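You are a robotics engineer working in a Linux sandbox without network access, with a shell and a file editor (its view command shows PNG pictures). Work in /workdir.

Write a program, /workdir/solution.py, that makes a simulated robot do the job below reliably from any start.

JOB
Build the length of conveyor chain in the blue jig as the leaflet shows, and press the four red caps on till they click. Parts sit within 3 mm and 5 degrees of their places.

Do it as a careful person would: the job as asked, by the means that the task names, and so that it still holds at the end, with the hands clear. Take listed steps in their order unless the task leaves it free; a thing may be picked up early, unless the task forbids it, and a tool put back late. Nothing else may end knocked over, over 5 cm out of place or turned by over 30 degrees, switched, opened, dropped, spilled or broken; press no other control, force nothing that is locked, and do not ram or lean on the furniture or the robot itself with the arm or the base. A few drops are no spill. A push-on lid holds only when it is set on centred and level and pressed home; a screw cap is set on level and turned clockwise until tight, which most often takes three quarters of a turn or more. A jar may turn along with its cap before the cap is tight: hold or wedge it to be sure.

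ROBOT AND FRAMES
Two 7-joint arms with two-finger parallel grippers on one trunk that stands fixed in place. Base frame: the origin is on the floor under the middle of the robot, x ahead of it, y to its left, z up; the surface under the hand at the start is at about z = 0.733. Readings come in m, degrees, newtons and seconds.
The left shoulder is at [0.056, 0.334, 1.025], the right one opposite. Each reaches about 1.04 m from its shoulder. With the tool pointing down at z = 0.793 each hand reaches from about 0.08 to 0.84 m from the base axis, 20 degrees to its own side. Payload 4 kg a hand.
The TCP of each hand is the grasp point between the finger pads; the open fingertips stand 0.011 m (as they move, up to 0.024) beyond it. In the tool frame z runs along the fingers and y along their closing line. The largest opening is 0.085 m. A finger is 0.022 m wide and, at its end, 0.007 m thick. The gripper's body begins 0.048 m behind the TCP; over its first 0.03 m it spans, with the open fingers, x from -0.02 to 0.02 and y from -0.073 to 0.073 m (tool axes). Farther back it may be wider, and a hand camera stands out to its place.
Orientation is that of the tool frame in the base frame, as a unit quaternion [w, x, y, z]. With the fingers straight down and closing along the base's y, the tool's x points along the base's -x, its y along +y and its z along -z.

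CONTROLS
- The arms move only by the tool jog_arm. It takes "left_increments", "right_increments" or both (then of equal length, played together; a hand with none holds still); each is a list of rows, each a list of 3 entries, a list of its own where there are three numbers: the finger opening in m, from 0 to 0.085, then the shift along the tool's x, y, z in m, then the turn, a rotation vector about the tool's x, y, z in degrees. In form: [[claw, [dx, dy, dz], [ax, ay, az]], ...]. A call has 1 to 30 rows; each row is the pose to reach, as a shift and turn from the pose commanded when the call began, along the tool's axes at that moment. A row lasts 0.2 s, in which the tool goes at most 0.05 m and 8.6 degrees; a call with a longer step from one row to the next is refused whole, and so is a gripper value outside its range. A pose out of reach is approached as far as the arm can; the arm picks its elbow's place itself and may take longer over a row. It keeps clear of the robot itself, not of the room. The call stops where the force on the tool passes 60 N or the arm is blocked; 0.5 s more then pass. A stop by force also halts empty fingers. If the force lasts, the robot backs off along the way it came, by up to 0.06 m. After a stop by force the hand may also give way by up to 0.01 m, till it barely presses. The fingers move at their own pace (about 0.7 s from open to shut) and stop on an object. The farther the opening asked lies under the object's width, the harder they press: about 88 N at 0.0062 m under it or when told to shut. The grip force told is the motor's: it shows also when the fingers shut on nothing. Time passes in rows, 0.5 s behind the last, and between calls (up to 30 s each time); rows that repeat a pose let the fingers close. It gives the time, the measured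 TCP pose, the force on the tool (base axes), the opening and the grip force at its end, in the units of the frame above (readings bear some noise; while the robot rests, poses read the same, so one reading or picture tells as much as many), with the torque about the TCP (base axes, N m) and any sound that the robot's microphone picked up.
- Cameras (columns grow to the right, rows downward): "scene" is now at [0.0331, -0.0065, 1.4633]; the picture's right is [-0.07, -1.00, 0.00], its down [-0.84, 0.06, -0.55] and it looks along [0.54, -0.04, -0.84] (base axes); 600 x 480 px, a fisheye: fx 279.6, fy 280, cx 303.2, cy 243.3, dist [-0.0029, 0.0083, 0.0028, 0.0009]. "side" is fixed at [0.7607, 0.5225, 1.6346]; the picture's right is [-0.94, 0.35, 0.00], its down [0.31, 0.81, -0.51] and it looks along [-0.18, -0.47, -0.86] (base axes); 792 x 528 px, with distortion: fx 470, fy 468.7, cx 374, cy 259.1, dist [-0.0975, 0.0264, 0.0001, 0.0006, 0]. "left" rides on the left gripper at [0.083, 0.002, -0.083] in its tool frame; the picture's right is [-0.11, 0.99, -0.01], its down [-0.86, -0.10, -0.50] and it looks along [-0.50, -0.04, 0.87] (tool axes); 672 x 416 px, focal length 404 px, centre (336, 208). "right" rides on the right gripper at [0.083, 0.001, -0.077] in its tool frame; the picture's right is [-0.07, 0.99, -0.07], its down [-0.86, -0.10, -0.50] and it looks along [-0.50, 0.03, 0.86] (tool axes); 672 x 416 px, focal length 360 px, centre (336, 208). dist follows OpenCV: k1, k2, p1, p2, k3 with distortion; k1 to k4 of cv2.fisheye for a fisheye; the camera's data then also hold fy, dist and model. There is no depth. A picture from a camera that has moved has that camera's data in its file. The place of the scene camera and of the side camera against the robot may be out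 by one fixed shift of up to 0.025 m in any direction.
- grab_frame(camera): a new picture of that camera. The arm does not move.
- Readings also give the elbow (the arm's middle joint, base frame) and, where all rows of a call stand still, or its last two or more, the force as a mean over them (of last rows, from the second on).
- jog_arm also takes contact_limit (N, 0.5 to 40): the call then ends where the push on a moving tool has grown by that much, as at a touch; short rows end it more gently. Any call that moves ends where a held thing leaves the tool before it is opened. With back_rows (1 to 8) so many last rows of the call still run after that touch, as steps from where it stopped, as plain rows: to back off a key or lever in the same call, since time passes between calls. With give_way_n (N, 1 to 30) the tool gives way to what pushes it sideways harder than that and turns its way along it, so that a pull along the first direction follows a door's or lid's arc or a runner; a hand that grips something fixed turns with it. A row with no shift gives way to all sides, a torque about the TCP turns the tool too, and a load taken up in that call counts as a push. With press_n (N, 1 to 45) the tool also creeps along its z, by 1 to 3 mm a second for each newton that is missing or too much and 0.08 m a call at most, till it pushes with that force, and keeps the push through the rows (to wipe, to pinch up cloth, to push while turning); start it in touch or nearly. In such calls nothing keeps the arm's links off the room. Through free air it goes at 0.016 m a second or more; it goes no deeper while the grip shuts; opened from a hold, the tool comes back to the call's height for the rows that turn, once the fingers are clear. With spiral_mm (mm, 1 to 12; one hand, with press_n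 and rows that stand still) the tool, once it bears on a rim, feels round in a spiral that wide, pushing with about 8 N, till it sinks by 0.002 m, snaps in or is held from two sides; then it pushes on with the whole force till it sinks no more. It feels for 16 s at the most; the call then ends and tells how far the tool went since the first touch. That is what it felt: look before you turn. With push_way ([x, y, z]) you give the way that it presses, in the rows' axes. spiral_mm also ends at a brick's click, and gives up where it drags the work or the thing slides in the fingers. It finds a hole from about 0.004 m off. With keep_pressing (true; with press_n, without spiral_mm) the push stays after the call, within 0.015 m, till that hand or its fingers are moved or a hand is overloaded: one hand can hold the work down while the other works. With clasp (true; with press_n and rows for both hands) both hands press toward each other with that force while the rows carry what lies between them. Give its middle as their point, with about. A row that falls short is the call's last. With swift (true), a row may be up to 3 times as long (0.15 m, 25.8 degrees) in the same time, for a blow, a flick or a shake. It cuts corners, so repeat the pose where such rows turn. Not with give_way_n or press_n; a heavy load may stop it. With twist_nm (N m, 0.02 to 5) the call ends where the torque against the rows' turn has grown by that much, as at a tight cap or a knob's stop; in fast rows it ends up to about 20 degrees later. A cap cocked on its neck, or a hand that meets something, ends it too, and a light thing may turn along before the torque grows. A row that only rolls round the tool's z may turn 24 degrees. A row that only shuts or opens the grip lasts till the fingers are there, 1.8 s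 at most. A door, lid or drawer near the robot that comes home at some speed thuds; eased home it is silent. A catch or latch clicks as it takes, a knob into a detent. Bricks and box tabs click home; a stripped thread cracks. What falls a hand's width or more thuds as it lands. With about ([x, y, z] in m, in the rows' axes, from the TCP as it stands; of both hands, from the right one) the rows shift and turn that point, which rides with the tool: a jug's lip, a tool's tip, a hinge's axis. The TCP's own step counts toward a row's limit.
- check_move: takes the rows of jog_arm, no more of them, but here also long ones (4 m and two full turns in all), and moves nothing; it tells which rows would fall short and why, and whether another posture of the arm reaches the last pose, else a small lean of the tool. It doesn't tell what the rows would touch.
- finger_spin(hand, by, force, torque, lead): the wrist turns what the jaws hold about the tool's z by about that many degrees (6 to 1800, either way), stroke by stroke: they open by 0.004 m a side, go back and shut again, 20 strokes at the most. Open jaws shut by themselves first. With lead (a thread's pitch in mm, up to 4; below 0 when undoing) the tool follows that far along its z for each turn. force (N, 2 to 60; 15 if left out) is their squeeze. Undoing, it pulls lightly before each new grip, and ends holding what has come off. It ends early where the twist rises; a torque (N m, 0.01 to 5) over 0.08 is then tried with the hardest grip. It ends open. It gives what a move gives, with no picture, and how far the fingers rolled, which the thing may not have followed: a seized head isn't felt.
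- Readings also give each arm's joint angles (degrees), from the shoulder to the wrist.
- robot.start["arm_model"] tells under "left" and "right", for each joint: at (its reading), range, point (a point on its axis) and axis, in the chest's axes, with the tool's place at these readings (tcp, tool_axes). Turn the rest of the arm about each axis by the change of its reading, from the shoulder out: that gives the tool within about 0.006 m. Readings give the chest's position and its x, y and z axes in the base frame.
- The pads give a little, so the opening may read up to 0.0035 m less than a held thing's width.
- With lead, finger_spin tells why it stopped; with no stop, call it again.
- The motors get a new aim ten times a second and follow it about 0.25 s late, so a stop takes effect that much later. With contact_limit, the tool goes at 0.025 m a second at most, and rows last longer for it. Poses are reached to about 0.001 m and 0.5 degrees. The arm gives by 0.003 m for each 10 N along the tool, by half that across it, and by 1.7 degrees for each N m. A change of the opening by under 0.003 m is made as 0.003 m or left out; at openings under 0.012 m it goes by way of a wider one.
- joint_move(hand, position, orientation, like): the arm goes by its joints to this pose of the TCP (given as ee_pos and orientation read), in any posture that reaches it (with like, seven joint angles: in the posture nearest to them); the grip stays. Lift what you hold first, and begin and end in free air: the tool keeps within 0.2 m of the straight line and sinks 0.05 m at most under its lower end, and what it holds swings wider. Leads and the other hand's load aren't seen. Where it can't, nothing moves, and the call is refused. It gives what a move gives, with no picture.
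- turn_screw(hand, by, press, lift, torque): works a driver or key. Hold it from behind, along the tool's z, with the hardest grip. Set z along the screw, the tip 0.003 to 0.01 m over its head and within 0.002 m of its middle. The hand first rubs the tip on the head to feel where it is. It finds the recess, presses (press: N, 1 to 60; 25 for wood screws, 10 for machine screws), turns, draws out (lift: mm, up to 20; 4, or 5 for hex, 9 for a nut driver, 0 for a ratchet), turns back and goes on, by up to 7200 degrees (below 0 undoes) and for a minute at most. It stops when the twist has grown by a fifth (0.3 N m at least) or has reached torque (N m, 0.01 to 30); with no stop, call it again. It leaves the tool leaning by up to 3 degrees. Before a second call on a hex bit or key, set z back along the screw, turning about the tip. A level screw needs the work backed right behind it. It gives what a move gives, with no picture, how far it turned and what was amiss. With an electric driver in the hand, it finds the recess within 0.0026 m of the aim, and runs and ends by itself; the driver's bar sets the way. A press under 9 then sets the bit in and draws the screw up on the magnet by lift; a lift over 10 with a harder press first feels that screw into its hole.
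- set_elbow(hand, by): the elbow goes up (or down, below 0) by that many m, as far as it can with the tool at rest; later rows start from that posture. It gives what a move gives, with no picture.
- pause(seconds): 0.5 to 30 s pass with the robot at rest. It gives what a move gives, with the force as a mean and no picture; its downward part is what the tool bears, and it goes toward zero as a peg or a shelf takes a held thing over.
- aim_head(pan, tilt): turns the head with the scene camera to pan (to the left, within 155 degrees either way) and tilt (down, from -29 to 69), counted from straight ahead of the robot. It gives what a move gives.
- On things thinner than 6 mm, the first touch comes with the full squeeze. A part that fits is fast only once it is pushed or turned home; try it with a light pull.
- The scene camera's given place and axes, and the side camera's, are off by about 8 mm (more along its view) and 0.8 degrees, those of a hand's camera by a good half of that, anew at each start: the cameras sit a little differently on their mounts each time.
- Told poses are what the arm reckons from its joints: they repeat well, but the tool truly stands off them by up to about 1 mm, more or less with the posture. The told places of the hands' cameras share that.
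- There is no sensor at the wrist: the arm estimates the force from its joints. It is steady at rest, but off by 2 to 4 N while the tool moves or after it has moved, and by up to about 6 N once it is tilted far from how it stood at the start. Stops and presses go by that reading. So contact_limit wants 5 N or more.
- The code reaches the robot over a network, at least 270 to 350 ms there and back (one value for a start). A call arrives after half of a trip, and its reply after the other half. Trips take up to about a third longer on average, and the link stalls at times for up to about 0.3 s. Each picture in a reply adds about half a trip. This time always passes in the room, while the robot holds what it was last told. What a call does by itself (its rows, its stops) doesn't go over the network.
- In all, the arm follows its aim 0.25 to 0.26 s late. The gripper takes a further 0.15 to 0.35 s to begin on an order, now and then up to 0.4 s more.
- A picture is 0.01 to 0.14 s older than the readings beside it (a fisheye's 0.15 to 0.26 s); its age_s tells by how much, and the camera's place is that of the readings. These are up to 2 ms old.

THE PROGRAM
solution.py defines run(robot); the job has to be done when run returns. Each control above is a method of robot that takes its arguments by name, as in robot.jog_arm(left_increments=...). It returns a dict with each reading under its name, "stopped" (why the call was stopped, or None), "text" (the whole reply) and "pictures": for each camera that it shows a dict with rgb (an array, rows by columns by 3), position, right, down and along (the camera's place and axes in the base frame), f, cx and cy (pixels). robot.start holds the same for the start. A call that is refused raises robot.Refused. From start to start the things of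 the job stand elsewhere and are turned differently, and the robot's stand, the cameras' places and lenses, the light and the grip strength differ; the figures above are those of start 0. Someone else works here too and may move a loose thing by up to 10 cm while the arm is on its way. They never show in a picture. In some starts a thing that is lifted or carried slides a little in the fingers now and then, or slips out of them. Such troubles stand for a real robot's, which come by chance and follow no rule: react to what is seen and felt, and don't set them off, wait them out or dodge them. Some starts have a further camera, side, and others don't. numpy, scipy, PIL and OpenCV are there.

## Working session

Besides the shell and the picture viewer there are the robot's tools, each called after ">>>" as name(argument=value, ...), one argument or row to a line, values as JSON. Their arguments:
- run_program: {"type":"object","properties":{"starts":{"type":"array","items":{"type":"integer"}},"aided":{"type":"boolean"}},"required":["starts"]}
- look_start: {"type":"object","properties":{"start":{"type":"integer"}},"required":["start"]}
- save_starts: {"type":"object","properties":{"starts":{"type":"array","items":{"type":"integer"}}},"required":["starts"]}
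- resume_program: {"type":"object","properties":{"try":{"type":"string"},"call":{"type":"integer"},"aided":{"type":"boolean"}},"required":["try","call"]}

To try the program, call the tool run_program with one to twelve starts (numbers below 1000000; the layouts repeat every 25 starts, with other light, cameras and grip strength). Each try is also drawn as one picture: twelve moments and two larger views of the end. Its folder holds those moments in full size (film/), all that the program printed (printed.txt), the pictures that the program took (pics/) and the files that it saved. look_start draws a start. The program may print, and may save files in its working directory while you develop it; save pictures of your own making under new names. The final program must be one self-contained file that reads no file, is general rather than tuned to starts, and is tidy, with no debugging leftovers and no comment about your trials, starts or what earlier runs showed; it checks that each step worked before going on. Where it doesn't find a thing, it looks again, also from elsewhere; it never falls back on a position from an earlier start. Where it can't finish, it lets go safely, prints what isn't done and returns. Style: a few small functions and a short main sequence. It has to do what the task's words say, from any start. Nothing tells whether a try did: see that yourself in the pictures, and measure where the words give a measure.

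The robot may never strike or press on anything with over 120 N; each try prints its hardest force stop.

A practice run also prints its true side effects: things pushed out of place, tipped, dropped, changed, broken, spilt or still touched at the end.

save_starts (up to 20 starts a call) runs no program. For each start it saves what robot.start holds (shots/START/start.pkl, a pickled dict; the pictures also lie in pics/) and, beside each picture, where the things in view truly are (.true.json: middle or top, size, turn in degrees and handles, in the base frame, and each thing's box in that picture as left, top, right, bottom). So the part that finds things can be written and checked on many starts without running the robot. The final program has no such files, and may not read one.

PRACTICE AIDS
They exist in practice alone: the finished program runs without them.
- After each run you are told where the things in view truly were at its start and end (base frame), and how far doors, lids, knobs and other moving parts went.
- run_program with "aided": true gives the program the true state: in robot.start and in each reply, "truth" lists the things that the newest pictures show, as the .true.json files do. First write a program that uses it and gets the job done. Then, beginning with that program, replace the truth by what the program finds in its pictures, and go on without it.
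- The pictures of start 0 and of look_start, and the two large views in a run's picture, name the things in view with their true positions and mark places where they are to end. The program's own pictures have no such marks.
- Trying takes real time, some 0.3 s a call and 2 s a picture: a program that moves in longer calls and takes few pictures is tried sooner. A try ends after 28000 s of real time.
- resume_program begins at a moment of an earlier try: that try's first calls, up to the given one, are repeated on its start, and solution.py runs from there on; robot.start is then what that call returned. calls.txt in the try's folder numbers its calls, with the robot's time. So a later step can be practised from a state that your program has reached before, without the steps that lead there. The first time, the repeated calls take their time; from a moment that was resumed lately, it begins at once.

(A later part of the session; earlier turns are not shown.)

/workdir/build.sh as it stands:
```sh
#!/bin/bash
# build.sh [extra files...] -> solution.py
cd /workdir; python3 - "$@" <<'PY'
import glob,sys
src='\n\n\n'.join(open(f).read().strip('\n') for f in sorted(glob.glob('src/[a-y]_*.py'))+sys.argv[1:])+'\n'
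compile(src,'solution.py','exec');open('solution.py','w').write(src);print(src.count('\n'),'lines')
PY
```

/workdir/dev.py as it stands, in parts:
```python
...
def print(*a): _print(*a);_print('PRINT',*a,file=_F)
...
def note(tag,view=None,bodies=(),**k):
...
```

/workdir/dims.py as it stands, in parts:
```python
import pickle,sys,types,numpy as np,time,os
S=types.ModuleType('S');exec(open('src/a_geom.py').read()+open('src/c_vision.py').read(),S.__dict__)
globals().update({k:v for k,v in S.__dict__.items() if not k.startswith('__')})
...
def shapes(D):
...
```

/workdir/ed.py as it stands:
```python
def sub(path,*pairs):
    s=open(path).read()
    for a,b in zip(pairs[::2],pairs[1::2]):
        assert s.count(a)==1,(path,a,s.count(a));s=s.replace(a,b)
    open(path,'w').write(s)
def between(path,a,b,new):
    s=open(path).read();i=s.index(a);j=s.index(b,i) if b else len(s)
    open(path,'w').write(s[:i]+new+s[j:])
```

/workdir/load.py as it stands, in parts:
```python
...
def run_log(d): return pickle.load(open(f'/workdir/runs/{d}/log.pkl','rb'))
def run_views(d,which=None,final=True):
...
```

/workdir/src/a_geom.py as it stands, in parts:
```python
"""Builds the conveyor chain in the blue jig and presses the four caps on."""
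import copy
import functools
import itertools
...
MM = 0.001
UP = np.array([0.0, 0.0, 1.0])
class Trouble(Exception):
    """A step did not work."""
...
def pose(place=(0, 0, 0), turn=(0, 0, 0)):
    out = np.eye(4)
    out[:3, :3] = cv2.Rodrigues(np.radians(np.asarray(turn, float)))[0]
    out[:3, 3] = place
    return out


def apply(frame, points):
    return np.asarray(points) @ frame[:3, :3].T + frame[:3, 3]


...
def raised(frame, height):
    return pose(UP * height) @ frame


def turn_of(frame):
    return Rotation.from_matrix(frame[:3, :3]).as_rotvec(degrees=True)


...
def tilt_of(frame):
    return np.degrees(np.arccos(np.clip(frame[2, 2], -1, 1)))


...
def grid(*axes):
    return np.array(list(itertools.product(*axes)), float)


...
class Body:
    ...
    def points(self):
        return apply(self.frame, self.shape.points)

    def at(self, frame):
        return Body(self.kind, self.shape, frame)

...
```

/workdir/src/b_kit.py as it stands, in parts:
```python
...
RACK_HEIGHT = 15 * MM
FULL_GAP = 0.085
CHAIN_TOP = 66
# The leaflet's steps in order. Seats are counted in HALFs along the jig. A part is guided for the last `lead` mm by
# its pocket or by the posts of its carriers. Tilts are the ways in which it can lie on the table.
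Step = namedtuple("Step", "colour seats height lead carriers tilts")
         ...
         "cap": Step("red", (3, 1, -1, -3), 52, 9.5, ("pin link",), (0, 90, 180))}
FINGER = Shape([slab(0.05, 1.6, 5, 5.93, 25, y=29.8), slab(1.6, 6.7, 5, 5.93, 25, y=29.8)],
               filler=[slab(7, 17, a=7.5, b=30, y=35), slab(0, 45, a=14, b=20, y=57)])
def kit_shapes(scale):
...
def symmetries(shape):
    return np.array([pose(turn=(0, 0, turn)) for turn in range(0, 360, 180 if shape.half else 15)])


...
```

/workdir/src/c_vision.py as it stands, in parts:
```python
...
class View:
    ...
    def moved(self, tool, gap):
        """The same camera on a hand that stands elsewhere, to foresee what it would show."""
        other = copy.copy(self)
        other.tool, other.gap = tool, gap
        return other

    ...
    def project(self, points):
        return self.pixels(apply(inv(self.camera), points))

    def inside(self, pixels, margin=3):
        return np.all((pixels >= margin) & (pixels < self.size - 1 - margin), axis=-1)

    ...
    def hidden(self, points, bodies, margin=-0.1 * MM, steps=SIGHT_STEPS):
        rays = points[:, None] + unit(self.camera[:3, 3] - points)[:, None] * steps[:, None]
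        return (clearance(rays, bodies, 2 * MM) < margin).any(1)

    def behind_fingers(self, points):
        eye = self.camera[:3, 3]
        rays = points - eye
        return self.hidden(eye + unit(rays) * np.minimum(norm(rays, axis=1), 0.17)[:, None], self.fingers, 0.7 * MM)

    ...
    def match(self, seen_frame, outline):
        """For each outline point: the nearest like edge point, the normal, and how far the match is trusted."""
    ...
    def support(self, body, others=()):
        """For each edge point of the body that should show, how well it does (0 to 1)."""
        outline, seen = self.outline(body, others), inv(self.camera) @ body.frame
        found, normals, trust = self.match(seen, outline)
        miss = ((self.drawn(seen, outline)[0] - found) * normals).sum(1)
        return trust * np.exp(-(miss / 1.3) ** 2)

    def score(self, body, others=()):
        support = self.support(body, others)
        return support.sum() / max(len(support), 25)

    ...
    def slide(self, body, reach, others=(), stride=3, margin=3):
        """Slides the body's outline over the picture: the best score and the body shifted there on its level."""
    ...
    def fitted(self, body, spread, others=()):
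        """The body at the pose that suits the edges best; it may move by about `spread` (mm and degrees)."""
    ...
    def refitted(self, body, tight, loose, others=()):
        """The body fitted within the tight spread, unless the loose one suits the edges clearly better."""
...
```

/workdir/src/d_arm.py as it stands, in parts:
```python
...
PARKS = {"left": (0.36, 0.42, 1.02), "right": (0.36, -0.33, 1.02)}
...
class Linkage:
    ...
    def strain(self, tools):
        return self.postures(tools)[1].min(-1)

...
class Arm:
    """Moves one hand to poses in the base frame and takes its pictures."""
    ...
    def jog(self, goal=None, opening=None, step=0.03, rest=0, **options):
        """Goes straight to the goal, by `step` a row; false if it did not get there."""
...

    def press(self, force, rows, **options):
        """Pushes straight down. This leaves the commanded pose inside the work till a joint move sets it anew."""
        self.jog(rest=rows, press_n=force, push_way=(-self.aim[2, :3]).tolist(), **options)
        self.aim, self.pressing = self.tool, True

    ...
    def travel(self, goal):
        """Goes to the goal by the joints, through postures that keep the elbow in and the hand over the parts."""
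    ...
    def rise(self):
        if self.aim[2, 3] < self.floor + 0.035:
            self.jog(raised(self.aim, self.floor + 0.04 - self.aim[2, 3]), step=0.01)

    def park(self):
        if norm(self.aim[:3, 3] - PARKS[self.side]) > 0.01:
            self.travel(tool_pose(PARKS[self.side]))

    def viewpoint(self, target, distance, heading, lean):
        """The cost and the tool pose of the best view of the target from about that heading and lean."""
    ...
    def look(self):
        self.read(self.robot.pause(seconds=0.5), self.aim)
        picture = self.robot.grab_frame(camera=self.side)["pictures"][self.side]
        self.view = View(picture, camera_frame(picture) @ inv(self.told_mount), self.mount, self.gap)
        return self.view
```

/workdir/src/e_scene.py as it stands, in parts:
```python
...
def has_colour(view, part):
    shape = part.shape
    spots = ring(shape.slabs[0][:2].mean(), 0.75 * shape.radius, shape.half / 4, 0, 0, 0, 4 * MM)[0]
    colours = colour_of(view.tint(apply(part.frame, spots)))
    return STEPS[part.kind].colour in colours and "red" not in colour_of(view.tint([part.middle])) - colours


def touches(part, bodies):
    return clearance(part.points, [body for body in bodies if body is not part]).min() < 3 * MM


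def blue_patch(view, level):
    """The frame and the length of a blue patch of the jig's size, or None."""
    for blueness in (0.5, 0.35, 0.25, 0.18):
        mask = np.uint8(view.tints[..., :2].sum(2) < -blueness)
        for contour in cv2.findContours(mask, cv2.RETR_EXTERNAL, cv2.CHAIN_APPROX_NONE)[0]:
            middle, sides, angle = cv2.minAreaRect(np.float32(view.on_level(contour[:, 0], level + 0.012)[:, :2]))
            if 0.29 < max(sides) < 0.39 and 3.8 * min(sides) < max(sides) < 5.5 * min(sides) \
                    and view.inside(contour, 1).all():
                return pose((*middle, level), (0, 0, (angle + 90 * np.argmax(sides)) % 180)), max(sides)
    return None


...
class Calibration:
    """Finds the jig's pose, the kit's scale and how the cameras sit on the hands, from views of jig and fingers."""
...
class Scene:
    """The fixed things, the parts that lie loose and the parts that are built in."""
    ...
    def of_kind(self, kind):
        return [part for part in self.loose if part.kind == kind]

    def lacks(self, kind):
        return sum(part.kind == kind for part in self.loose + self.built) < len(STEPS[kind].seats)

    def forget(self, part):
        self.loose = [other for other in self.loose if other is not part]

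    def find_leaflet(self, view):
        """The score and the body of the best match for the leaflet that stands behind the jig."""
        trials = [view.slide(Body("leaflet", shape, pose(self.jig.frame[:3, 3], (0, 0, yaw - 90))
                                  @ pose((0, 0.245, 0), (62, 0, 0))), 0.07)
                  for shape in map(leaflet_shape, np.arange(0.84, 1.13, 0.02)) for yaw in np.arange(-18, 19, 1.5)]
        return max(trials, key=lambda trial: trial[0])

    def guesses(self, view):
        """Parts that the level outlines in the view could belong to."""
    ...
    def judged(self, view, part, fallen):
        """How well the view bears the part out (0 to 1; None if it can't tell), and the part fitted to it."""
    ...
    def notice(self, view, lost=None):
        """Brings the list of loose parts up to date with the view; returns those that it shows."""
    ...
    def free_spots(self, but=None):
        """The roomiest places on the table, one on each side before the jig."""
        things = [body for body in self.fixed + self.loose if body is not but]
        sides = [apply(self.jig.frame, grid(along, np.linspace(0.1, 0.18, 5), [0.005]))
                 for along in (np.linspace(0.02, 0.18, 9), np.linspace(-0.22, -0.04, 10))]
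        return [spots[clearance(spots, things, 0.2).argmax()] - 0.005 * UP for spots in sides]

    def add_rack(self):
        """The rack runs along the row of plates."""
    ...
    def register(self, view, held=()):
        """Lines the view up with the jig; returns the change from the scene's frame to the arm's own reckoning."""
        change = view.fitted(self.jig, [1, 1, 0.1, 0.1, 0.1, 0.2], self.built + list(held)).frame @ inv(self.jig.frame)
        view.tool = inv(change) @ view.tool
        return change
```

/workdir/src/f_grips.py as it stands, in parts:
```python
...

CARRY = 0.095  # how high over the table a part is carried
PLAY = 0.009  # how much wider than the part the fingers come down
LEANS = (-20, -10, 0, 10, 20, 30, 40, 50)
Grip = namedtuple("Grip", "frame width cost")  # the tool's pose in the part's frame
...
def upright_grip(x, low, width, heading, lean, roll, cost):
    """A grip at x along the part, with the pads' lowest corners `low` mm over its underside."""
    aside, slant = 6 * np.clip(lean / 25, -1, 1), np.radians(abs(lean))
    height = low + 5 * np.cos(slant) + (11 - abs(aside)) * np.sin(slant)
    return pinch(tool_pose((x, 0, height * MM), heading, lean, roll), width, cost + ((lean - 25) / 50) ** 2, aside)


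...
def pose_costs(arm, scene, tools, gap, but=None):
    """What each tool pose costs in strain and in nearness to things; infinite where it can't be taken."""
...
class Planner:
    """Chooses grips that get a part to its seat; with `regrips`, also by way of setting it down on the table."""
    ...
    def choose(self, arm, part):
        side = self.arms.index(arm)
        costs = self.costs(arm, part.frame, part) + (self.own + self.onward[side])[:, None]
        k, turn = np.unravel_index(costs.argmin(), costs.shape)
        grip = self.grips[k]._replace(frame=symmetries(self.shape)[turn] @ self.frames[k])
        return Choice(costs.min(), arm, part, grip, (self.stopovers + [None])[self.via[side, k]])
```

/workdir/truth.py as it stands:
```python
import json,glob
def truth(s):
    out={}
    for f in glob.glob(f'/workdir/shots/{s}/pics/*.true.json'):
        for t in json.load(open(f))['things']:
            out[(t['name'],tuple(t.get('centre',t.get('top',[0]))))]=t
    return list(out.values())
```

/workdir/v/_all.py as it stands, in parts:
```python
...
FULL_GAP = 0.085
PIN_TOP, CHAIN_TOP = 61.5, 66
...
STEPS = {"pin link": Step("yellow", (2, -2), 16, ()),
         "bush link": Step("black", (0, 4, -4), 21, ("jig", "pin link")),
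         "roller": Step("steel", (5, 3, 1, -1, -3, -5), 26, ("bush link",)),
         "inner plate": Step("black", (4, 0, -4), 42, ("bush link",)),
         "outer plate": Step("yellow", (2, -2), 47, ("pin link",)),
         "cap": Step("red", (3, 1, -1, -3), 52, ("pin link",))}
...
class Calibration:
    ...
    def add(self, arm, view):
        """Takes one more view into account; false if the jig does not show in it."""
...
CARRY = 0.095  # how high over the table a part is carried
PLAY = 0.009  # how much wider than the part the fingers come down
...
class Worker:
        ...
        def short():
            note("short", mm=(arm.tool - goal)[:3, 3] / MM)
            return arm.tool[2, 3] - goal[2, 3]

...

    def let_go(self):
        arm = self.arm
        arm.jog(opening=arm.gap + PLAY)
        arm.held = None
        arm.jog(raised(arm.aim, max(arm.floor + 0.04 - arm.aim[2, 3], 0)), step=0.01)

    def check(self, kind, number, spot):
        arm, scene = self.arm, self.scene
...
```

```bash
cd /workdir && cat > src/g_work.py <<'E'
# ---------------------------------------------------------------- the work

SQUEEZE = 0.007
TRIES = 10


class Worker:
    """Works with one hand at a time while the other is parked."""

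    def __init__(self, robot):
        self.arms = self.left, self.right = [Arm(robot, side) for side in PARKS]
        self.arm, self.scene, self.grip = self.right, None, None

    def go(self, arm, tool):
        """Brings an empty hand, wide open, to the pose."""
        (self.left if arm is self.right else self.right).park()
        self.arm = arm
        if arm.opening < FULL_GAP:
            arm.jog(opening=FULL_GAP)
        arm.travel(tool)

    def look_at(self, target, distance, heading, lean, arms=None):
        """A view of the target from the hand that has it easiest, or None if neither can get there."""
        options = [(*arm.viewpoint(target, distance, heading, lean), arm) for arm in arms or self.arms]
        _, tool, arm = min(options, key=lambda option: option[0] + 2 * (option[2] is not self.arm))
        if tool is None:
            return None
        self.go(arm, tool)
        return arm.look()

    def find_jig(self):
        for distance, y, x in grid((0.4, 0.48), (-0.03, 0.12, -0.18), (0.58, 0.7, 0.46)):
            view = self.look_at((x, y, ROUGH_TABLE), distance, 0, 30)
            patch = view and blue_patch(view, ROUGH_TABLE)
            calibration = patch and Calibration(self.arms, *patch)
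            if calibration and calibration.add(self.arm, view):
                return calibration, view
        raise Trouble("the jig was not found")

    def survey(self):
        """Calibrates the cameras on the jig and looks over the table."""
        calibration, view = self.find_jig()
        views = [(self.arm, view)]
        for arm in (self.right, self.left):
            (x, y, z), out = calibration.jig_frame[:3, 3], arm.outward
            aims = [((0.5 - 0.08 * out, -0.03, z), 0.4, 0, 20), ((x, y + 0.04 * out, z + 0.015), 0.22, -80 * out, 15),
                    ((x - 0.01, y + 0.02 * out, z + 0.015), 0.23, 0, 45), ((0.48, 0.25 * out - 0.02, z), 0.42, 0, 15),
                    ((0.8, 0.27 * out - 0.03, z), 0.42, 0, 45)]
            taken = list(filter(None, (self.look_at(*aim, [arm]) for aim in aims)))
            if not any([calibration.add(arm, view) for view in taken]):
                raise Trouble(f"the {arm.side} camera does not show the jig")
            views += [(arm, view) for view in taken]
        self.scene = scene = Scene(calibration.jig_frame, calibration.scale)
        self.find_leaflet()
        for arm, view in views:
            view.mount, arm.floor, arm.tall_things = arm.mount, scene.table + CARRY - 0.015, scene.fixed[1:]
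            scene.notice(view)
        note("survey", counts=[len(scene.of_kind(kind)) for kind in STEPS], scale=scene.scale)
        for kind in STEPS:
            self.search(kind)
        scene.add_rack()

    def find_leaflet(self):
        scene, matches = self.scene, []
        for heading, lean in ((0, 55), (-25, 55), (25, 50)):
            view = self.look_at(scene.jig.frame[:3, 3] + (0.23, 0, 0), 0.47, heading, lean)
            matches += [scene.find_leaflet(view)] if view else []
            note("leaflet", score=matches[-1][0])
            if any(score > 0.5 for score, _ in matches):
                break
        scene.fixed += [leaflet for _, leaflet in sorted(matches, key=lambda match: match[0])[-1:]]

    def search(self, kind):
        """Looks for missing parts of that kind, under the hand and then all over the table; true if none is missing."""
        scene = self.scene
        here = np.r_[self.arm.tool[:2, 3], scene.table]
        spots = sorted(grid((0.36, 0.55, 0.74, 0.93), (-0.44, -0.15, 0.14, 0.43), [scene.table]),
                       key=lambda spot: norm(spot - here))
        aims = [(here, 0.26, 0, 25), (here, 0.26, 75, 10), (here, 0.26, -75, 10), (here, 0.36, 0, 40)]
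        for aim in aims + [(spot, distance, 0, lean) for distance, lean in ((0.3, 25), (0.42, 45)) for spot in spots]:
            view = self.look_at(*aim) if scene.lacks(kind) else None
            for lost in (None, kind):
                if view and scene.lacks(kind):
                    note("search", view, scene.notice(view, lost), lost=lost, lacks=scene.lacks(kind))
        return not scene.lacks(kind)

    def plan(self, kind, number):
        """Chooses the handiest part of that kind, or one that has fallen on the jig, and the hand and grip for it."""
        scene, parts = self.scene, self.scene.of_kind(kind)
        in_the_way = [part for part in parts if touches(part, [scene.jig] + scene.built)]
        for group, regrips in itertools.product(filter(None, (in_the_way, parts)), (0, 3)):
            planner = Planner(self.arms, scene, kind, number, regrips)
            choice = min((planner.choose(arm, part) for arm in self.arms for part in group),
                         key=lambda choice: choice.cost + 0.3 * (choice.arm is not self.arm))
            if np.isfinite(choice.cost):
                return planner, choice
        raise Trouble(f"no {kind} lies where it can be gripped")

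    def approach(self, planner, choice):
        """Brings the hand over the part and chooses the grip anew by a close look."""
        for _ in range(3):
            _, arm, part, grip, _ = choice
            self.go(arm, self.scene.carried(part) @ grip.frame)
            view = arm.look()
            seen = [other for other in self.scene.notice(view)
                    if other.kind == part.kind and norm(other.middle - part.middle) < 0.012]
            note("close", view, seen, cost=choice.cost, tilt=[round(tilt_of(other.frame)) for other in seen])
            if not seen:
                self.scene.forget(part)
                raise Trouble(f"the {part.kind} is no longer where it was")
            choice = planner.choose(arm, seen[0])
            if np.isinf(choice.cost):
                break
            if norm(turn_of(inv(arm.aim) @ choice.part.frame @ choice.grip.frame)) < 25:
                return choice
        raise Trouble(f"there is no room to grip the {part.kind}")

    def pick(self, part, grip):
        arm, tool, high = self.arm, part.frame @ grip.frame, self.scene.carried(part) @ grip.frame
        arm.jog(high, grip.width + PLAY, rest=4)
        if not (arm.jog(pose(0.015 * (UP - tool[2, 1] * tool[:3, 1])) @ tool, step=0.005, contact_limit=10)
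                and arm.lower(tool, 2.5 * MM * ("plate" in part.kind), 2.5 * MM)):
            self.scene.blocked.append(tool)
            raise Trouble(f"the fingers met something on their way to the {part.kind}")
        arm.jog(opening=grip.width - SQUEEZE)
        self.scene.forget(part)
        if not (arm.gripping and -0.0045 < arm.gap - grip.width < 0.0025):
            raise Trouble(f"the fingers missed the {part.kind}")
        arm.held, self.grip = part.at(inv(arm.tool) @ part.frame), grip
        arm.held.frame[1, 3] = inv(grip.frame)[1, 3]
        if not arm.jog(high, step=0.012):
            raise Trouble(f"the {part.kind} could not be lifted")

    def handiest(self, frames):
        """The one of these frames to which the held part is best brought; its own frame is turned to suit."""
        arm, turns = self.arm, symmetries(self.arm.held.shape)
        costs = pose_costs(arm, self.scene, np.array(frames)[:, None] @ turns @ self.grip.frame, self.grip.width + PLAY)
        if np.isinf(costs.min()):
            raise Trouble(f"the {arm.held.kind} can't be brought to its place with this grip")
        k, turn = np.unravel_index(costs.argmin(), costs.shape)
        arm.held.frame = arm.held.frame @ inv(turns[turn])
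        self.grip = self.grip._replace(frame=turns[turn] @ self.grip.frame)
        return frames[k]

    def set_down(self, frames):
        arm, frame = self.arm, self.handiest(frames)
        arm.travel(self.scene.carried(arm.held.at(frame)) @ self.grip.frame)
        arm.jog(raised(frame, 0.02) @ self.grip.frame, step=0.005, contact_limit=10)
        arm.lower(frame @ self.grip.frame, 0.008, 0.006)
        arm.let_go()

    def free_hand(self):
        """After a mishap: lifts the hand clear and puts what it still holds on the table."""
        try:
            if self.arm.held:
                self.arm.rise()
                self.set_down([pose(spot + 0.006 * UP, (0, 0, yaw))
                               for spot in self.scene.free_spots() for yaw in range(0, 180, 20)])
        except Trouble:
            if self.arm.held:
                raise
        self.arm.let_go()

    def hover(self, seat):
        """Carries the part to where the camera sees both it and its seat."""
        arm = self.arm
        above = self.scene.carried(arm.held.at(seat)) @ inv(arm.held.frame)
        marks = apply(seat, np.vstack([arm.held.shape.points[::9] * (1, 1, 0) + UP * z for z in (0, 0.02)]))

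        def merit(shift):
            view = arm.view.moved(pose(shift) @ above, arm.gap)
            shown = view.inside(view.project(marks), 40) & ~view.behind_fingers(marks)
            shown &= ~view.hidden(marks, [arm.held.at(view.tool @ arm.held.frame)], MM)
            return shown.mean() - 2 * norm(shift) - arm.linkage.strain(view.tool)

        shifts = grid(np.linspace(-0.06, 0.06, 7), np.linspace(-0.06, 0.06, 7), [0])
        arm.travel(pose(max(shifts, key=merit)) @ above)

    def sight(self, number):
        """Measures the part in the fingers and its seat in one picture; returns the tool's pose for seating it."""
        arm, scene = self.arm, self.scene
        view = arm.look()
        part = view.slide(arm.held.at(view.tool @ arm.held.frame), 0.01)[1]
        part = view.refitted(part, [2, 2, 0, 1, 1, 3 * bool(part.shape.half)], [3, 3, 5, 8, 8, 5 * bool(part.shape.half)])
        note("held", view, [part], was=arm.held.frame, now=inv(view.tool) @ part.frame)
        if view.score(part) < 0.25:
            raise Trouble(f"the {part.kind} does not sit in the fingers as it should")
        arm.held = part.at(inv(view.tool) @ part.frame)
        change = scene.register(view, [part])
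        part = part.at(view.tool @ arm.held.frame)
        for body in scene.built:
            others = [scene.jig, part] + [other for other in scene.built if other is not body]
            if body.kind in STEPS[part.kind].carriers:
                body.frame = view.fitted(body, [0.5, 0.5, 0, 0, 0, 1], others).frame
        note("seat", view, [scene.jig, part] + scene.built, change=change, jig=scene.jig.frame)
        return change @ scene.seat(part.kind, number) @ inv(arm.held.frame)

    def insert(self, goal):
        """Lowers the part onto its seat, feeling round where it lands on a rim; false if it stays short."""
        arm, step, size = self.arm, STEPS[self.arm.held.kind], self.scene.scale * MM
        slack = step.slack * size
        arm.jog(raised(goal, (CHAIN_TOP + 5 - step.height) * size), step=0.005, rest=1, contact_limit=15)
        arm.lower(goal, 2 * MM, slack)
        before = np.inf
        note("short", mm=(arm.tool - goal)[:3, 3] / MM)
        while slack < arm.over(goal) < before - 1.5 * MM:
            before = arm.over(goal)
            arm.press(10, 2, spiral_mm=3)
            note("short", mm=(arm.tool - goal)[:3, 3] / MM)
        return arm.over(goal) <= slack

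    def place(self, kind, number):
        arm, seat = self.arm, self.handiest([self.scene.seat(kind, number)])
        arm.clicked = False
        for _ in range(3):
            self.hover(seat)
            if self.insert(self.sight(number)):
                break
            arm.rise()
        else:
            raise Trouble(f"the {kind} did not go onto its seat")
        if kind == "cap":
            arm.held = None
            arm.press(42, 12)
        arm.let_go()

    def seated(self, kind, number):
        """Whether a look shows such a part on the seat; if so, it counts as built in."""
        scene, others = self.scene, [self.scene.jig] + self.scene.built
        part = Body(kind, scene.shapes[kind], scene.seat(kind, number))
        aims = [(part.middle, 0.2, heading, lean) for heading, lean in ((0, 10), (60, 30), (-60, 45))]
        for view in filter(None, itertools.starmap(self.look_at, aims)):
            scene.register(view, [part])
            seen = view.refitted(part, [1, 1, 0, 0, 0, 1], [0.7, 0.7, 5, 1, 1, 1], others)
            note("check", view, [seen] + others, was=part.frame, now=seen.frame, colour=has_colour(view, seen))
            low = (seen.frame - part.frame)[2, 3] < (STEPS[kind].slack + 1) * MM
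            if low and has_colour(view, seen) and view.score(seen, others) > 0.35:
                scene.built.append(view.fitted(part, [1, 1, 0, 0, 0, 1], others))
                return True
        return False

    def press_cap(self, cap):
        """Presses on the cap with the shut fingers' tips, unless it has clicked already."""
        arm, scene = self.arm, self.scene
        tools = cap.frame @ np.array([upright_grip(0, cap.shape.high[2] / MM, 0, heading, lean, 0, 0).frame
                                      for heading, lean in grid(range(0, 360, 15), (0, 25))])
        for _ in range(2):
            if not any(arm.clicked for arm in self.arms):
                tool = tools[pose_costs(arm, scene, tools, 0, cap).argmin()]
                arm.travel(raised(tool, 0.04))
                arm.jog(opening=0)
                arm.lower(tool, 2 * MM, 0.012)
                arm.press(45, 12)
                arm.rise()
        return any(arm.clicked for arm in self.arms)

    def attempt(self, kind, number):
        """Takes a part to its seat, or one step toward that; true if it is now built in."""
        try:
            choice = self.approach(*self.plan(kind, number))
            self.pick(choice.part, choice.grip)
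            if not choice.stopover:
                self.place(kind, number)
                return self.seated(kind, number)
            self.set_down([choice.stopover.release])
        except Trouble as trouble:
            print(f"Trying again: {trouble}.")
            self.free_hand()
        return False

    def fit(self, kind, number):
        note("=====", kind=kind, number=number)
        for _ in range(TRIES):
            if self.attempt(kind, number) or (not self.search(kind) and self.seated(kind, number)):
                return
            if not self.scene.of_kind(kind):
                raise Trouble(f"no further {kind} was found")
        raise Trouble(f"a {kind} could not be built in")


def run(robot):
    worker = Worker(robot)
    jobs = [(kind, number) for kind, step in STEPS.items() for number in step.seats]
    try:
        worker.survey()
        for kind, number in list(jobs):
            worker.fit(kind, number)
            if kind != "cap" or worker.press_cap(worker.scene.built[-1]):
                jobs.remove((kind, number))
    except Trouble as trouble:
        print(f"Giving up: {trouble}.")
    worker.withdraw()
    print("Not fitted: " + ", ".join(kind for kind, _ in jobs) if jobs else "The chain is built and its caps clicked.")
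E
cat ed.py
```

```text
def sub(path,*pairs):
    s=open(path).read()
    for a,b in zip(pairs[::2],pairs[1::2]):
        assert s.count(a)==1,(path,a,s.count(a));s=s.replace(a,b)
    open(path,'w').write(s)
def between(path,a,b,new):
    s=open(path).read();i=s.index(a);j=s.index(b,i) if b else len(s)
    open(path,'w').write(s[:i]+new+s[j:])
```

```bash
cd /workdir && python3 - <<'E'
from ed import *
sub('src/a_geom.py','import copy\n','import contextlib\nimport copy\n')
between('src/b_kit.py',"# The leaflet's steps","FINGER =",'''# The leaflet's steps in order. Seats are counted in HALFs along the jig. A part that has come within `slack` of its
# height is in its pocket or on the posts of its carriers. Tilts are the ways in which it can lie on the table.
Step = namedtuple("Step", "colour seats height slack carriers tilts")
STEPS = {"pin link": Step("yellow", (2, -2), 16, 2.7, (), (0, 103, 180)),
         "bush link": Step("black", (0, 4, -4), 21, 4, ("jig", "pin link"), (0, 105, 180)),
         "roller": Step("steel", (5, 3, 1, -1, -3, -5), 26, 4, ("bush link",), (0, 90)),
         "inner plate": Step("black", (4, 0, -4), 42, 2.4, ("bush link",), (0,)),
         "outer plate": Step("yellow", (2, -2), 47, 4, ("pin link",), (0,)),
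         "cap": Step("red", (3, 1, -1, -3), 52, 8, ("pin link",), (0, 90, 180))}
''')
sub('src/b_kit.py','FULL_GAP = 0.085\n','FULL_GAP = 0.085\nPLAY = 0.009  # how much wider than the part the fingers come down\nCARRY = 0.095  # how high over the table a part is carried\n')
sub('src/f_grips.py','CARRY = 0.095  # how high over the table a part is carried\nPLAY = 0.009  # how much wider than the part the fingers come down\n','')
sub('src/d_arm.py','''    def press(self,''','''    def over(self, goal):
        return self.tool[2, 3] - goal[2, 3]

    def lower(self, goal, beyond, slack):
        """Feels its way down to a little beyond the goal; false if it is stopped more than `slack` over it."""
        for limit in (6, 10):
            self.jog(raised(goal, -beyond), step=1.2 * MM, contact_limit=limit)
            if self.over(goal) <= slack:
                return True
        return False

    def press(self,''','''    def park(self):''','''    def let_go(self):
        self.held = None
        if self.gripping:
            self.jog(opening=self.gap + PLAY)
        self.rise()

    def park(self):''')
sub('src/e_scene.py','"""The frame and the length of a blue patch of the jig\'s size, or None."""','"""The frame and the scale of a blue patch that is shaped like the jig, or None."""',
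'% 180)), max(sides)\n','% 180)), max(sides) / 0.337\n',
'''    def find_leaflet(self, view):''','''    def carried(self, part):
        return raised(part.frame, self.table + CARRY - part.points[:, 2].min())

    def find_leaflet(self, view):''')
sub('src/g_work.py','SQUEEZE = 0.007\n','ROUGH_TABLE = 0.733\nSQUEEZE = 0.007\n',
'''                    note("search", view, scene.notice(view, lost), lost=lost, lacks=scene.lacks(kind))
''','''                    scene.notice(view, lost)
                    note("search", view, scene.of_kind(kind), lost=lost, lacks=scene.lacks(kind))
''','''        for kind in STEPS:
            self.search(kind)
        scene.add_rack()
''','''        scene.add_rack()
        for kind in STEPS:
            self.search(kind)
''','''            arm.held = None
            arm.press(42, 12)''','''            arm.press(42, 12)''',
'        arm.clicked = False\n','        self.left.clicked = self.right.clicked = False\n',
'''        part = view.refitted(part, [2, 2, 0, 1, 1, 3 * bool(part.shape.half)], [3, 3, 5, 8, 8, 5 * bool(part.shape.half)])
''','''        yaw = 3 if part.shape.half else 0
        part = view.refitted(part, [2, 2, 0, 1, 1, yaw], [3, 3, 5, 8, 8, 2 * yaw])
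''','''

def run(robot):''','''
    def withdraw(self):
        """Lowers what is still held till it rests, lets go and takes the hand clear."""
        arm = self.arm
        with contextlib.suppress(Trouble):
            if arm.held:
                arm.jog(raised(arm.aim, self.scene.table - arm.aim[2, 3]), step=0.003, contact_limit=6)
        with contextlib.suppress(Trouble):
            arm.let_go()
            arm.park()


def run(robot):''')
E
cat t3.py | head -20; ./build.sh dev.py; awk 'length>120' src/*.py
```

```text
from load import *
KN={'chain roller':'roller','retaining cap':'cap'}
def sets():
    for st in(0,1,2,4,5,6,7):
        V,c=run_views(f'009_start{st}');yield st,V,c['jig'],c['scale'],8
    for st,j,s,lf in((24,(0.6057,-0.0452,90.6),.99,1),(3,(0.5843,-0.0408,96.5),.932,1),(9,(0.5971,-0.0972,82.1),1.075,1)):
        yield st,old_views(st),pose((*j[:2],table_z(st)),(0,0,j[2])),s,lf
if __name__=='__main__':
  R=[]
  for st,V,jf,sc,lf in sets():
    W=Scene(jf,sc);t0=time.time();ok=W.find_leaflet(V[lf]);t1=time.time();T=truth(st)
    for vi,v in enumerate(V):
        for s,b in W.notice(v):
            near=min(T,key=lambda t:norm(np.array(t['centre'][:2])-b.frame[:2,3]));d=norm(np.array(near['centre'][:2])-b.frame[:2,3]);lv=b.frame[2,3]-W.table>.005
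            _,top,r,h=b.shape.slabs[0][:4];su=v.support(b,W.fixed)
            R.append(dict(st=st,vi=vi,kind=b.kind,lv=lv,sup=s,n=len(su),d=d,near=near['name'],true=KN.get(near['name'],near['name'])==b.kind and d<.006 and lv==('plate' in b.kind),p=b.frame[:3,3],px=v.project(b.middle),
                around=v.tint(apply(b.frame,ring(0,r+.008,h,0,0,0,.004)[0])),hole=v.tint(apply(b.frame,[(h,0,b.shape.high[2]),(-h,0,b.shape.high[2])])),own=v.tint(apply(b.frame,ring(top,r*(.82 if b.kind=='roller' else .55),h/4,0,0,0,.004)[0])),
                im=dbg.overlay(S,v,[b],z=1,box=(*v.project(b.middle),60),text=f'{b.kind[:5]} {s:.2f}') if s>.45 and d>.006 else None))
    print(st,ok,round(t1-t0,1),round((time.time()-t1)/len(V),2))
  pickle.dump(R,open('v/R.pkl','wb'))
1413 lines
```

```bash
cd /workdir && cat > t12.py <<'E'
from load import *
from collections import Counter
KN={'chain roller':'roller','retaining cap':'cap'}
for d in sys.argv[1:]:
    V,c=run_views(d,range(11));st=int(d.split('start')[1])
    W=Scene(c['jig'],c['scale']);s,lf=W.find_leaflet(V[10]);W.fixed.append(lf);t1=time.time();T=truth(st)
    for v in V[:10]: W.notice(v)
    t2=time.time()
    miss=[t['name'] for t in T if not any(b.kind==KN.get(t['name'],t['name']) and norm(b.frame[:2,3]-t['centre'][:2])<.006 for b in W.loose)]
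    cn=Counter(b.kind for b in W.loose);print(st,round(s,2),[cn[k] for k in STEPS],'miss',miss,'tilts',[round(tilt_of(b.frame)) for b in W.loose if tilt_of(b.frame)>1],round((t2-t1)/10,2))
E
(OMP_NUM_THREADS=1 python3 t12.py 011_start1 011_start2 011_start3 011_start5 011_start6 010_start0 2>&1 | tail -8 ) & (OMP_NUM_THREADS=1 python3 t12.py 011_start7 011_start8 011_start9 011_start10 011_start21 010_start4 2>&1 | tail -8); wait
```

```text
7 0.79 [2, 3, 6, 3, 2, 4] miss [] tilts [] 0.77
8 0.91 [2, 3, 6, 3, 2, 4] miss [] tilts [] 0.49
9 0.86 [2, 3, 5, 3, 2, 4] miss ['chain roller'] tilts [] 0.42
10 0.91 [2, 3, 6, 3, 2, 4] miss [] tilts [] 0.74
21 0.85 [2, 3, 6, 3, 2, 4] miss [] tilts [] 0.74
4 0.84 [2, 3, 6, 3, 2, 4] miss [] tilts [] 0.5
1 0.86 [2, 3, 6, 3, 2, 4] miss [] tilts [] 0.6
2 0.92 [2, 3, 6, 3, 2, 4] miss [] tilts [] 0.72
3 0.81 [2, 2, 6, 3, 2, 4] miss ['bush link'] tilts [] 0.46
5 0.88 [2, 3, 6, 3, 2, 4] miss [] tilts [] 0.75
6 0.85 [2, 3, 6, 3, 2, 4] miss [] tilts [] 0.68
0 0.86 [2, 3, 6, 3, 2, 4] miss [] tilts [] 0.84
```

```bash
cd /workdir && cat > t13.py <<'E'
from load import *
R=[]
for d in sys.argv[2:]:
    L=run_log(d);N=[e for e in L if e['t']=='note'];c=[e for e in L if e['t']=='cal'][0];sh=kit_shapes(c['scale'])
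    for i,e in enumerate(N):
        if e['tag']!='check' or N[i-1]['tag']!='seat': continue
        h,s=N[i-2],N[i-1];(v0,v1),_=run_views(d,[h['no'],e['no']])
        k,f=h['bodies'][0];v0.tool=h['tool'];p=Body(k,sh[k],f);yaw=3 if p.shape.half else 0
        q=v0.refitted(v0.slide(p,.01)[1],[2,2,0,1,1,yaw],[3,3,5,8,8,2*yaw]);dd=inv(p.frame)@q.frame
        B=[Body(k,sh[k],f) for k,f in e['bodies']];part=B[0];part.frame[2,3]=c['jig'][2,3]+STEPS[k].height*MM*c['scale'];o=B[1:]
        v1.tool=e['tool'];seen=v1.refitted(part,[1,1,0,0,0,1],[.7,.7,5,1,1,1],o)
        v0.tool=s['tool'];o0=o+[Body(k,sh[k],s['bodies'][1][1])];ab=v0.refitted(part,[1,1,0,0,0,1],[.7,.7,5,1,1,1],o0)
        R.append(dict(d=d,no=h['no'],k=k,hs=v0.score(q),hd=norm(dd[:3,3])*1e3,ht=tilt_of(dd),ps=v1.score(seen,o),pz=(seen.frame-part.frame)[2,3]*1e3,pc=has_colour(v1,seen),as_=v0.score(ab,o0),az=(ab.frame-part.frame)[2,3]*1e3,ac=has_colour(v0,ab)))
pickle.dump(R,open(sys.argv[1],'wb'))
E
(OMP_NUM_THREADS=1 python3 t13.py v/a.pkl 010_start0 011_start6 011_start8 2>&1 | tail -8 ) & (OMP_NUM_THREADS=1 python3 t13.py v/b.pkl 011_start10 011_start21 010_start4 2>&1 | tail -8); wait
python3 - <<'E'
import pickle,numpy as np
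R=pickle.load(open('v/a.pkl','rb'))+pickle.load(open('v/b.pkl','rb'))
for k in dict.fromkeys(r['k'] for r in R):
    Q=[r for r in R if r['k']==k];print(k,len(Q),*[f"{a}={np.round(np.quantile([float(r[a]) for r in Q],[0,.5,1]),2)}" for a in('hs','hd','ht','ps','pz','as_','az')],sum(r['pc'] for r in Q),sum(r['ac'] for r in Q))
for r in R:
    if r['hd']>.8 or r['ht']>2 or abs(r['pz'])>1.5 or not r['pc']: print({a:round(float(b),2) if isinstance(b,float) else b for a,b in r.items()})
E
```

```text
pin link 12 hs=[0.28 0.62 0.81] hd=[0.   0.01 0.02] ht=[0.   0.02 0.03] ps=[0.8  0.87 0.95] pz=[0. 0. 0.] as_=[0.22 0.28 0.35] az=[0.   0.   4.92] 12 0
bush link 18 hs=[0.24 0.47 0.7 ] hd=[0.   0.02 2.43] ht=[0.05 0.11 0.71] ps=[0.6  0.66 0.77] pz=[0. 0. 0.] as_=[0.2  0.31 0.35] az=[0.   0.   2.79] 18 3
roller 36 hs=[0.17 0.56 0.8 ] hd=[0.02 0.16 1.77] ht=[0.1  0.57 1.78] ps=[0.71 0.84 0.91] pz=[-3.34  0.    4.23] as_=[0.21 0.36 0.61] az=[-11.85   0.     0.  ] 36 2
inner plate 18 hs=[0.19 0.5  0.81] hd=[0.   0.01 1.94] ht=[0.04 0.17 1.57] ps=[0.61 0.72 0.78] pz=[0.  0.  2.3] as_=[0.44 0.52 0.67] az=[0. 0. 0.] 18 18
outer plate 12 hs=[0.29 0.58 0.74] hd=[0.   0.02 1.69] ht=[0.09 0.27 1.16] ps=[0.74 0.8  0.89] pz=[0. 0. 0.] as_=[0.19 0.28 0.48] az=[-5.73  0.    8.22] 12 0
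cap 21 hs=[0.25 0.57 0.9 ] hd=[0.02 0.04 0.08] ht=[0.07 0.33 0.45] ps=[0.4  0.89 0.99] pz=[0. 0. 0.] as_=[0.08 0.19 0.3 ] az=[0. 0. 0.] 21 0
{'d': '011_start6', 'no': 18, 'k': 'bush link', 'hs': 0.38, 'hd': 2.43, 'ht': 0.71, 'ps': 0.65, 'pz': 0.0, 'pc': True, 'as_': 0.23, 'az': 0.0, 'ac': True}
{'d': '011_start6', 'no': 44, 'k': 'roller', 'hs': 0.52, 'hd': 0.48, 'ht': 0.62, 'ps': 0.91, 'pz': 3.53, 'pc': True, 'as_': 0.38, 'az': -5.61, 'ac': False}
{'d': '011_start8', 'no': 45, 'k': 'inner plate', 'hs': 0.4, 'hd': 1.73, 'ht': 0.65, 'ps': 0.7, 'pz': 0.0, 'pc': True, 'as_': 0.5, 'az': 0.0, 'ac': True}
{'d': '011_start10', 'no': 39, 'k': 'roller', 'hs': 0.17, 'hd': 0.22, 'ht': 0.56, 'ps': 0.84, 'pz': -1.7, 'pc': True, 'as_': 0.27, 'az': 0.0, 'ac': False}
{'d': '011_start10', 'no': 42, 'k': 'roller', 'hs': 0.19, 'hd': 1.77, 'ht': 1.46, 'ps': 0.75, 'pz': 0.0, 'pc': True, 'as_': 0.5, 'az': -5.61, 'ac': False}
{'d': '011_start10', 'no': 45, 'k': 'inner plate', 'hs': 0.2, 'hd': 1.94, 'ht': 1.57, 'ps': 0.65, 'pz': 0.0, 'pc': True, 'as_': 0.44, 'az': 0.0, 'ac': True}
{'d': '011_start10', 'no': 48, 'k': 'inner plate', 'hs': 0.48, 'hd': 1.88, 'ht': 0.64, 'ps': 0.66, 'pz': 2.3, 'pc': True, 'as_': 0.48, 'az': 0.0, 'ac': True}
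{'d': '011_start10', 'no': 51, 'k': 'inner plate', 'hs': 0.46, 'hd': 1.37, 'ht': 0.64, 'ps': 0.73, 'pz': 0.0, 'pc': True, 'as_': 0.53, 'az': 0.0, 'ac': True}
{'d': '011_start10', 'no': 57, 'k': 'outer plate', 'hs': 0.6, 'hd': 1.69, 'ht': 1.16, 'ps': 0.86, 'pz': 0.0, 'pc': True, 'as_': 0.31, 'az': 0.0, 'ac': False}
{'d': '011_start21', 'no': 44, 'k': 'roller', 'hs': 0.57, 'hd': 0.13, 'ht': 0.6, 'ps': 0.87, 'pz': 3.09, 'pc': True, 'as_': 0.61, 'az': -8.52, 'ac': False}
{'d': '010_start4', 'no': 27, 'k': 'roller', 'hs': 0.52, 'hd': 0.1, 'ht': 0.67, 'ps': 0.8, 'pz': 4.23, 'pc': True, 'as_': 0.23, 'az': 0.0, 'ac': False}
{'d': '010_start4', 'no': 30, 'k': 'roller', 'hs': 0.63, 'hd': 1.46, 'ht': 1.78, 'ps': 0.71, 'pz': 0.0, 'pc': True, 'as_': 0.36, 'az': 0.0, 'ac': False}
{'d': '010_start4', 'no': 33, 'k': 'roller', 'hs': 0.61, 'hd': 0.23, 'ht': 0.58, 'ps': 0.79, 'pz': -3.34, 'pc': True, 'as_': 0.25, 'az': 0.0, 'ac': False}
{'d': '010_start4', 'no': 36, 'k': 'roller', 'hs': 0.52, 'hd': 0.09, 'ht': 0.69, 'ps': 0.89, 'pz': 3.63, 'pc': True, 'as_': 0.45, 'az': 0.0, 'ac': False}
```

```bash
cd /workdir && grep -E "^held.* v(39|42|45) " runs/011_start10/notes.txt; diff <(sed -n '/def hidden/,/def drawn/p' src_v1/c_vision.py) <(sed -n '/def hidden/,/def drawn/p' src/c_vision.py); python3 - <<'E'
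from load import *
d='011_start10';L=run_log(d);c=[e for e in L if e['t']=='cal'][0];sh=kit_shapes(c['scale'])
for e in L:
    if e['t']=='note' and e['tag']=='held' and e['no'] in(39,42,45):
        (v,),_=run_views(d,[e['no']]);v.tool=e['tool'];k,f=e['bodies'][0];p=Body(k,sh[k],f);print(v.score(p),len(v.support(p)))
E
```

```text
held d [0.4, 0.1, 0.0] [0.3, 0.2, 0.0] v39 sup 0.63 162
held d [0.1, -0.2, 0.0] [0.3, 0.1, -0.0] v42 sup 0.62 154
held d [0.3, -0.0, 0.0] [-0.0, -1.5, -0.1] v45 sup 0.69 233
0.6640518854952885 158
0.6055111965186066 152
0.6946102319533592 233
```

```bash
cd /workdir && python3 - <<'E'
from ed import *
sub('src/g_work.py','''key=lambda match: match[0])[-1:]]
''','''key=lambda match: match[0])[-1:]]
        scene.notice(self.arm.view)
''','(STEPS[kind].slack + 1) * MM','1.5 * STEPS[kind].slack * MM')
sub('t12.py','for v in V[:10]:','for v in V[10:]+V[:10]:')
E
python3 t12.py 011_start3 011_start9 | tail; ./build.sh dev.py
```

```text
3 0.81 [2, 2, 6, 3, 2, 4] miss ['bush link'] tilts [] 0.55
9 0.86 [2, 3, 6, 3, 2, 4] miss [] tilts [] 0.54
1414 lines
```

```bash
cd /workdir && python3 - <<'E' 2>&1 | tail -30
from load import *
V,c=run_views('011_start3',range(11));W=Scene(c['jig'],c['scale']);s,lf=W.find_leaflet(V[10]);W.fixed.append(lf)
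T=[t for t in truth(3) if t['name']=='bush link'];print([t['centre'] for t in T])
for v in V[10:]+V[:10]:
    W.notice(v);print(v.no,[(b.frame[:2,3].round(3).tolist(),round(W.sightings[b].weight,1)) for b in W.of_kind('bush link')],[(g.frame[:2,3].round(2).tolist(),round(W.judged(v,g,False)[0] or -1,2)) for g in W.guesses(v) if g.kind=='bush link' and min(norm(g.frame[:2,3]-t['centre'][:2]) for t in T)<.01])
E
```

```text
[[0.343, 0.133, 0.743], [0.682, 0.344, 0.743], [0.739, 0.265, 0.743]]
10 [([0.738, 0.264], np.float64(5.2))] [([0.74, 0.26], np.float64(0.62))]
0 [([0.737, 0.265], np.float64(5.2))] [([0.74, 0.27], np.float64(0.61))]
1 [([0.737, 0.265], np.float64(5.2))] []
2 [([0.737, 0.265], np.float64(5.2))] []
3 [([0.737, 0.265], np.float64(5.2))] []
4 [([0.737, 0.265], np.float64(5.2))] []
5 [([0.737, 0.266], np.float64(4.2))] [([0.74, 0.27], np.float64(0.58))]
6 [([0.737, 0.266], np.float64(4.2))] []
7 [([0.737, 0.266], np.float64(4.2))] []
8 [([0.343, 0.133], np.float64(7.8)), ([0.737, 0.266], np.float64(4.2))] [([0.34, 0.13], np.float64(0.73))]
9 [([0.738, 0.265], np.float64(9.0)), ([0.343, 0.133], np.float64(7.8))] [([0.74, 0.26], np.float64(0.77)), ([0.68, 0.35], -1)]
```

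```bash
cd /workdir && python3 - <<'E'
from ed import *
sub('src/g_work.py','''                    ((0.8, 0.27 * out - 0.03, z), 0.42, 0, 45)]''','''                    ((0.62, 0.33 * out - 0.03, z), 0.42, 0, 30), ((0.8, 0.27 * out - 0.03, z), 0.42, 0, 45)]''')
E
./build.sh dev.py
```

```text
1414 lines
```

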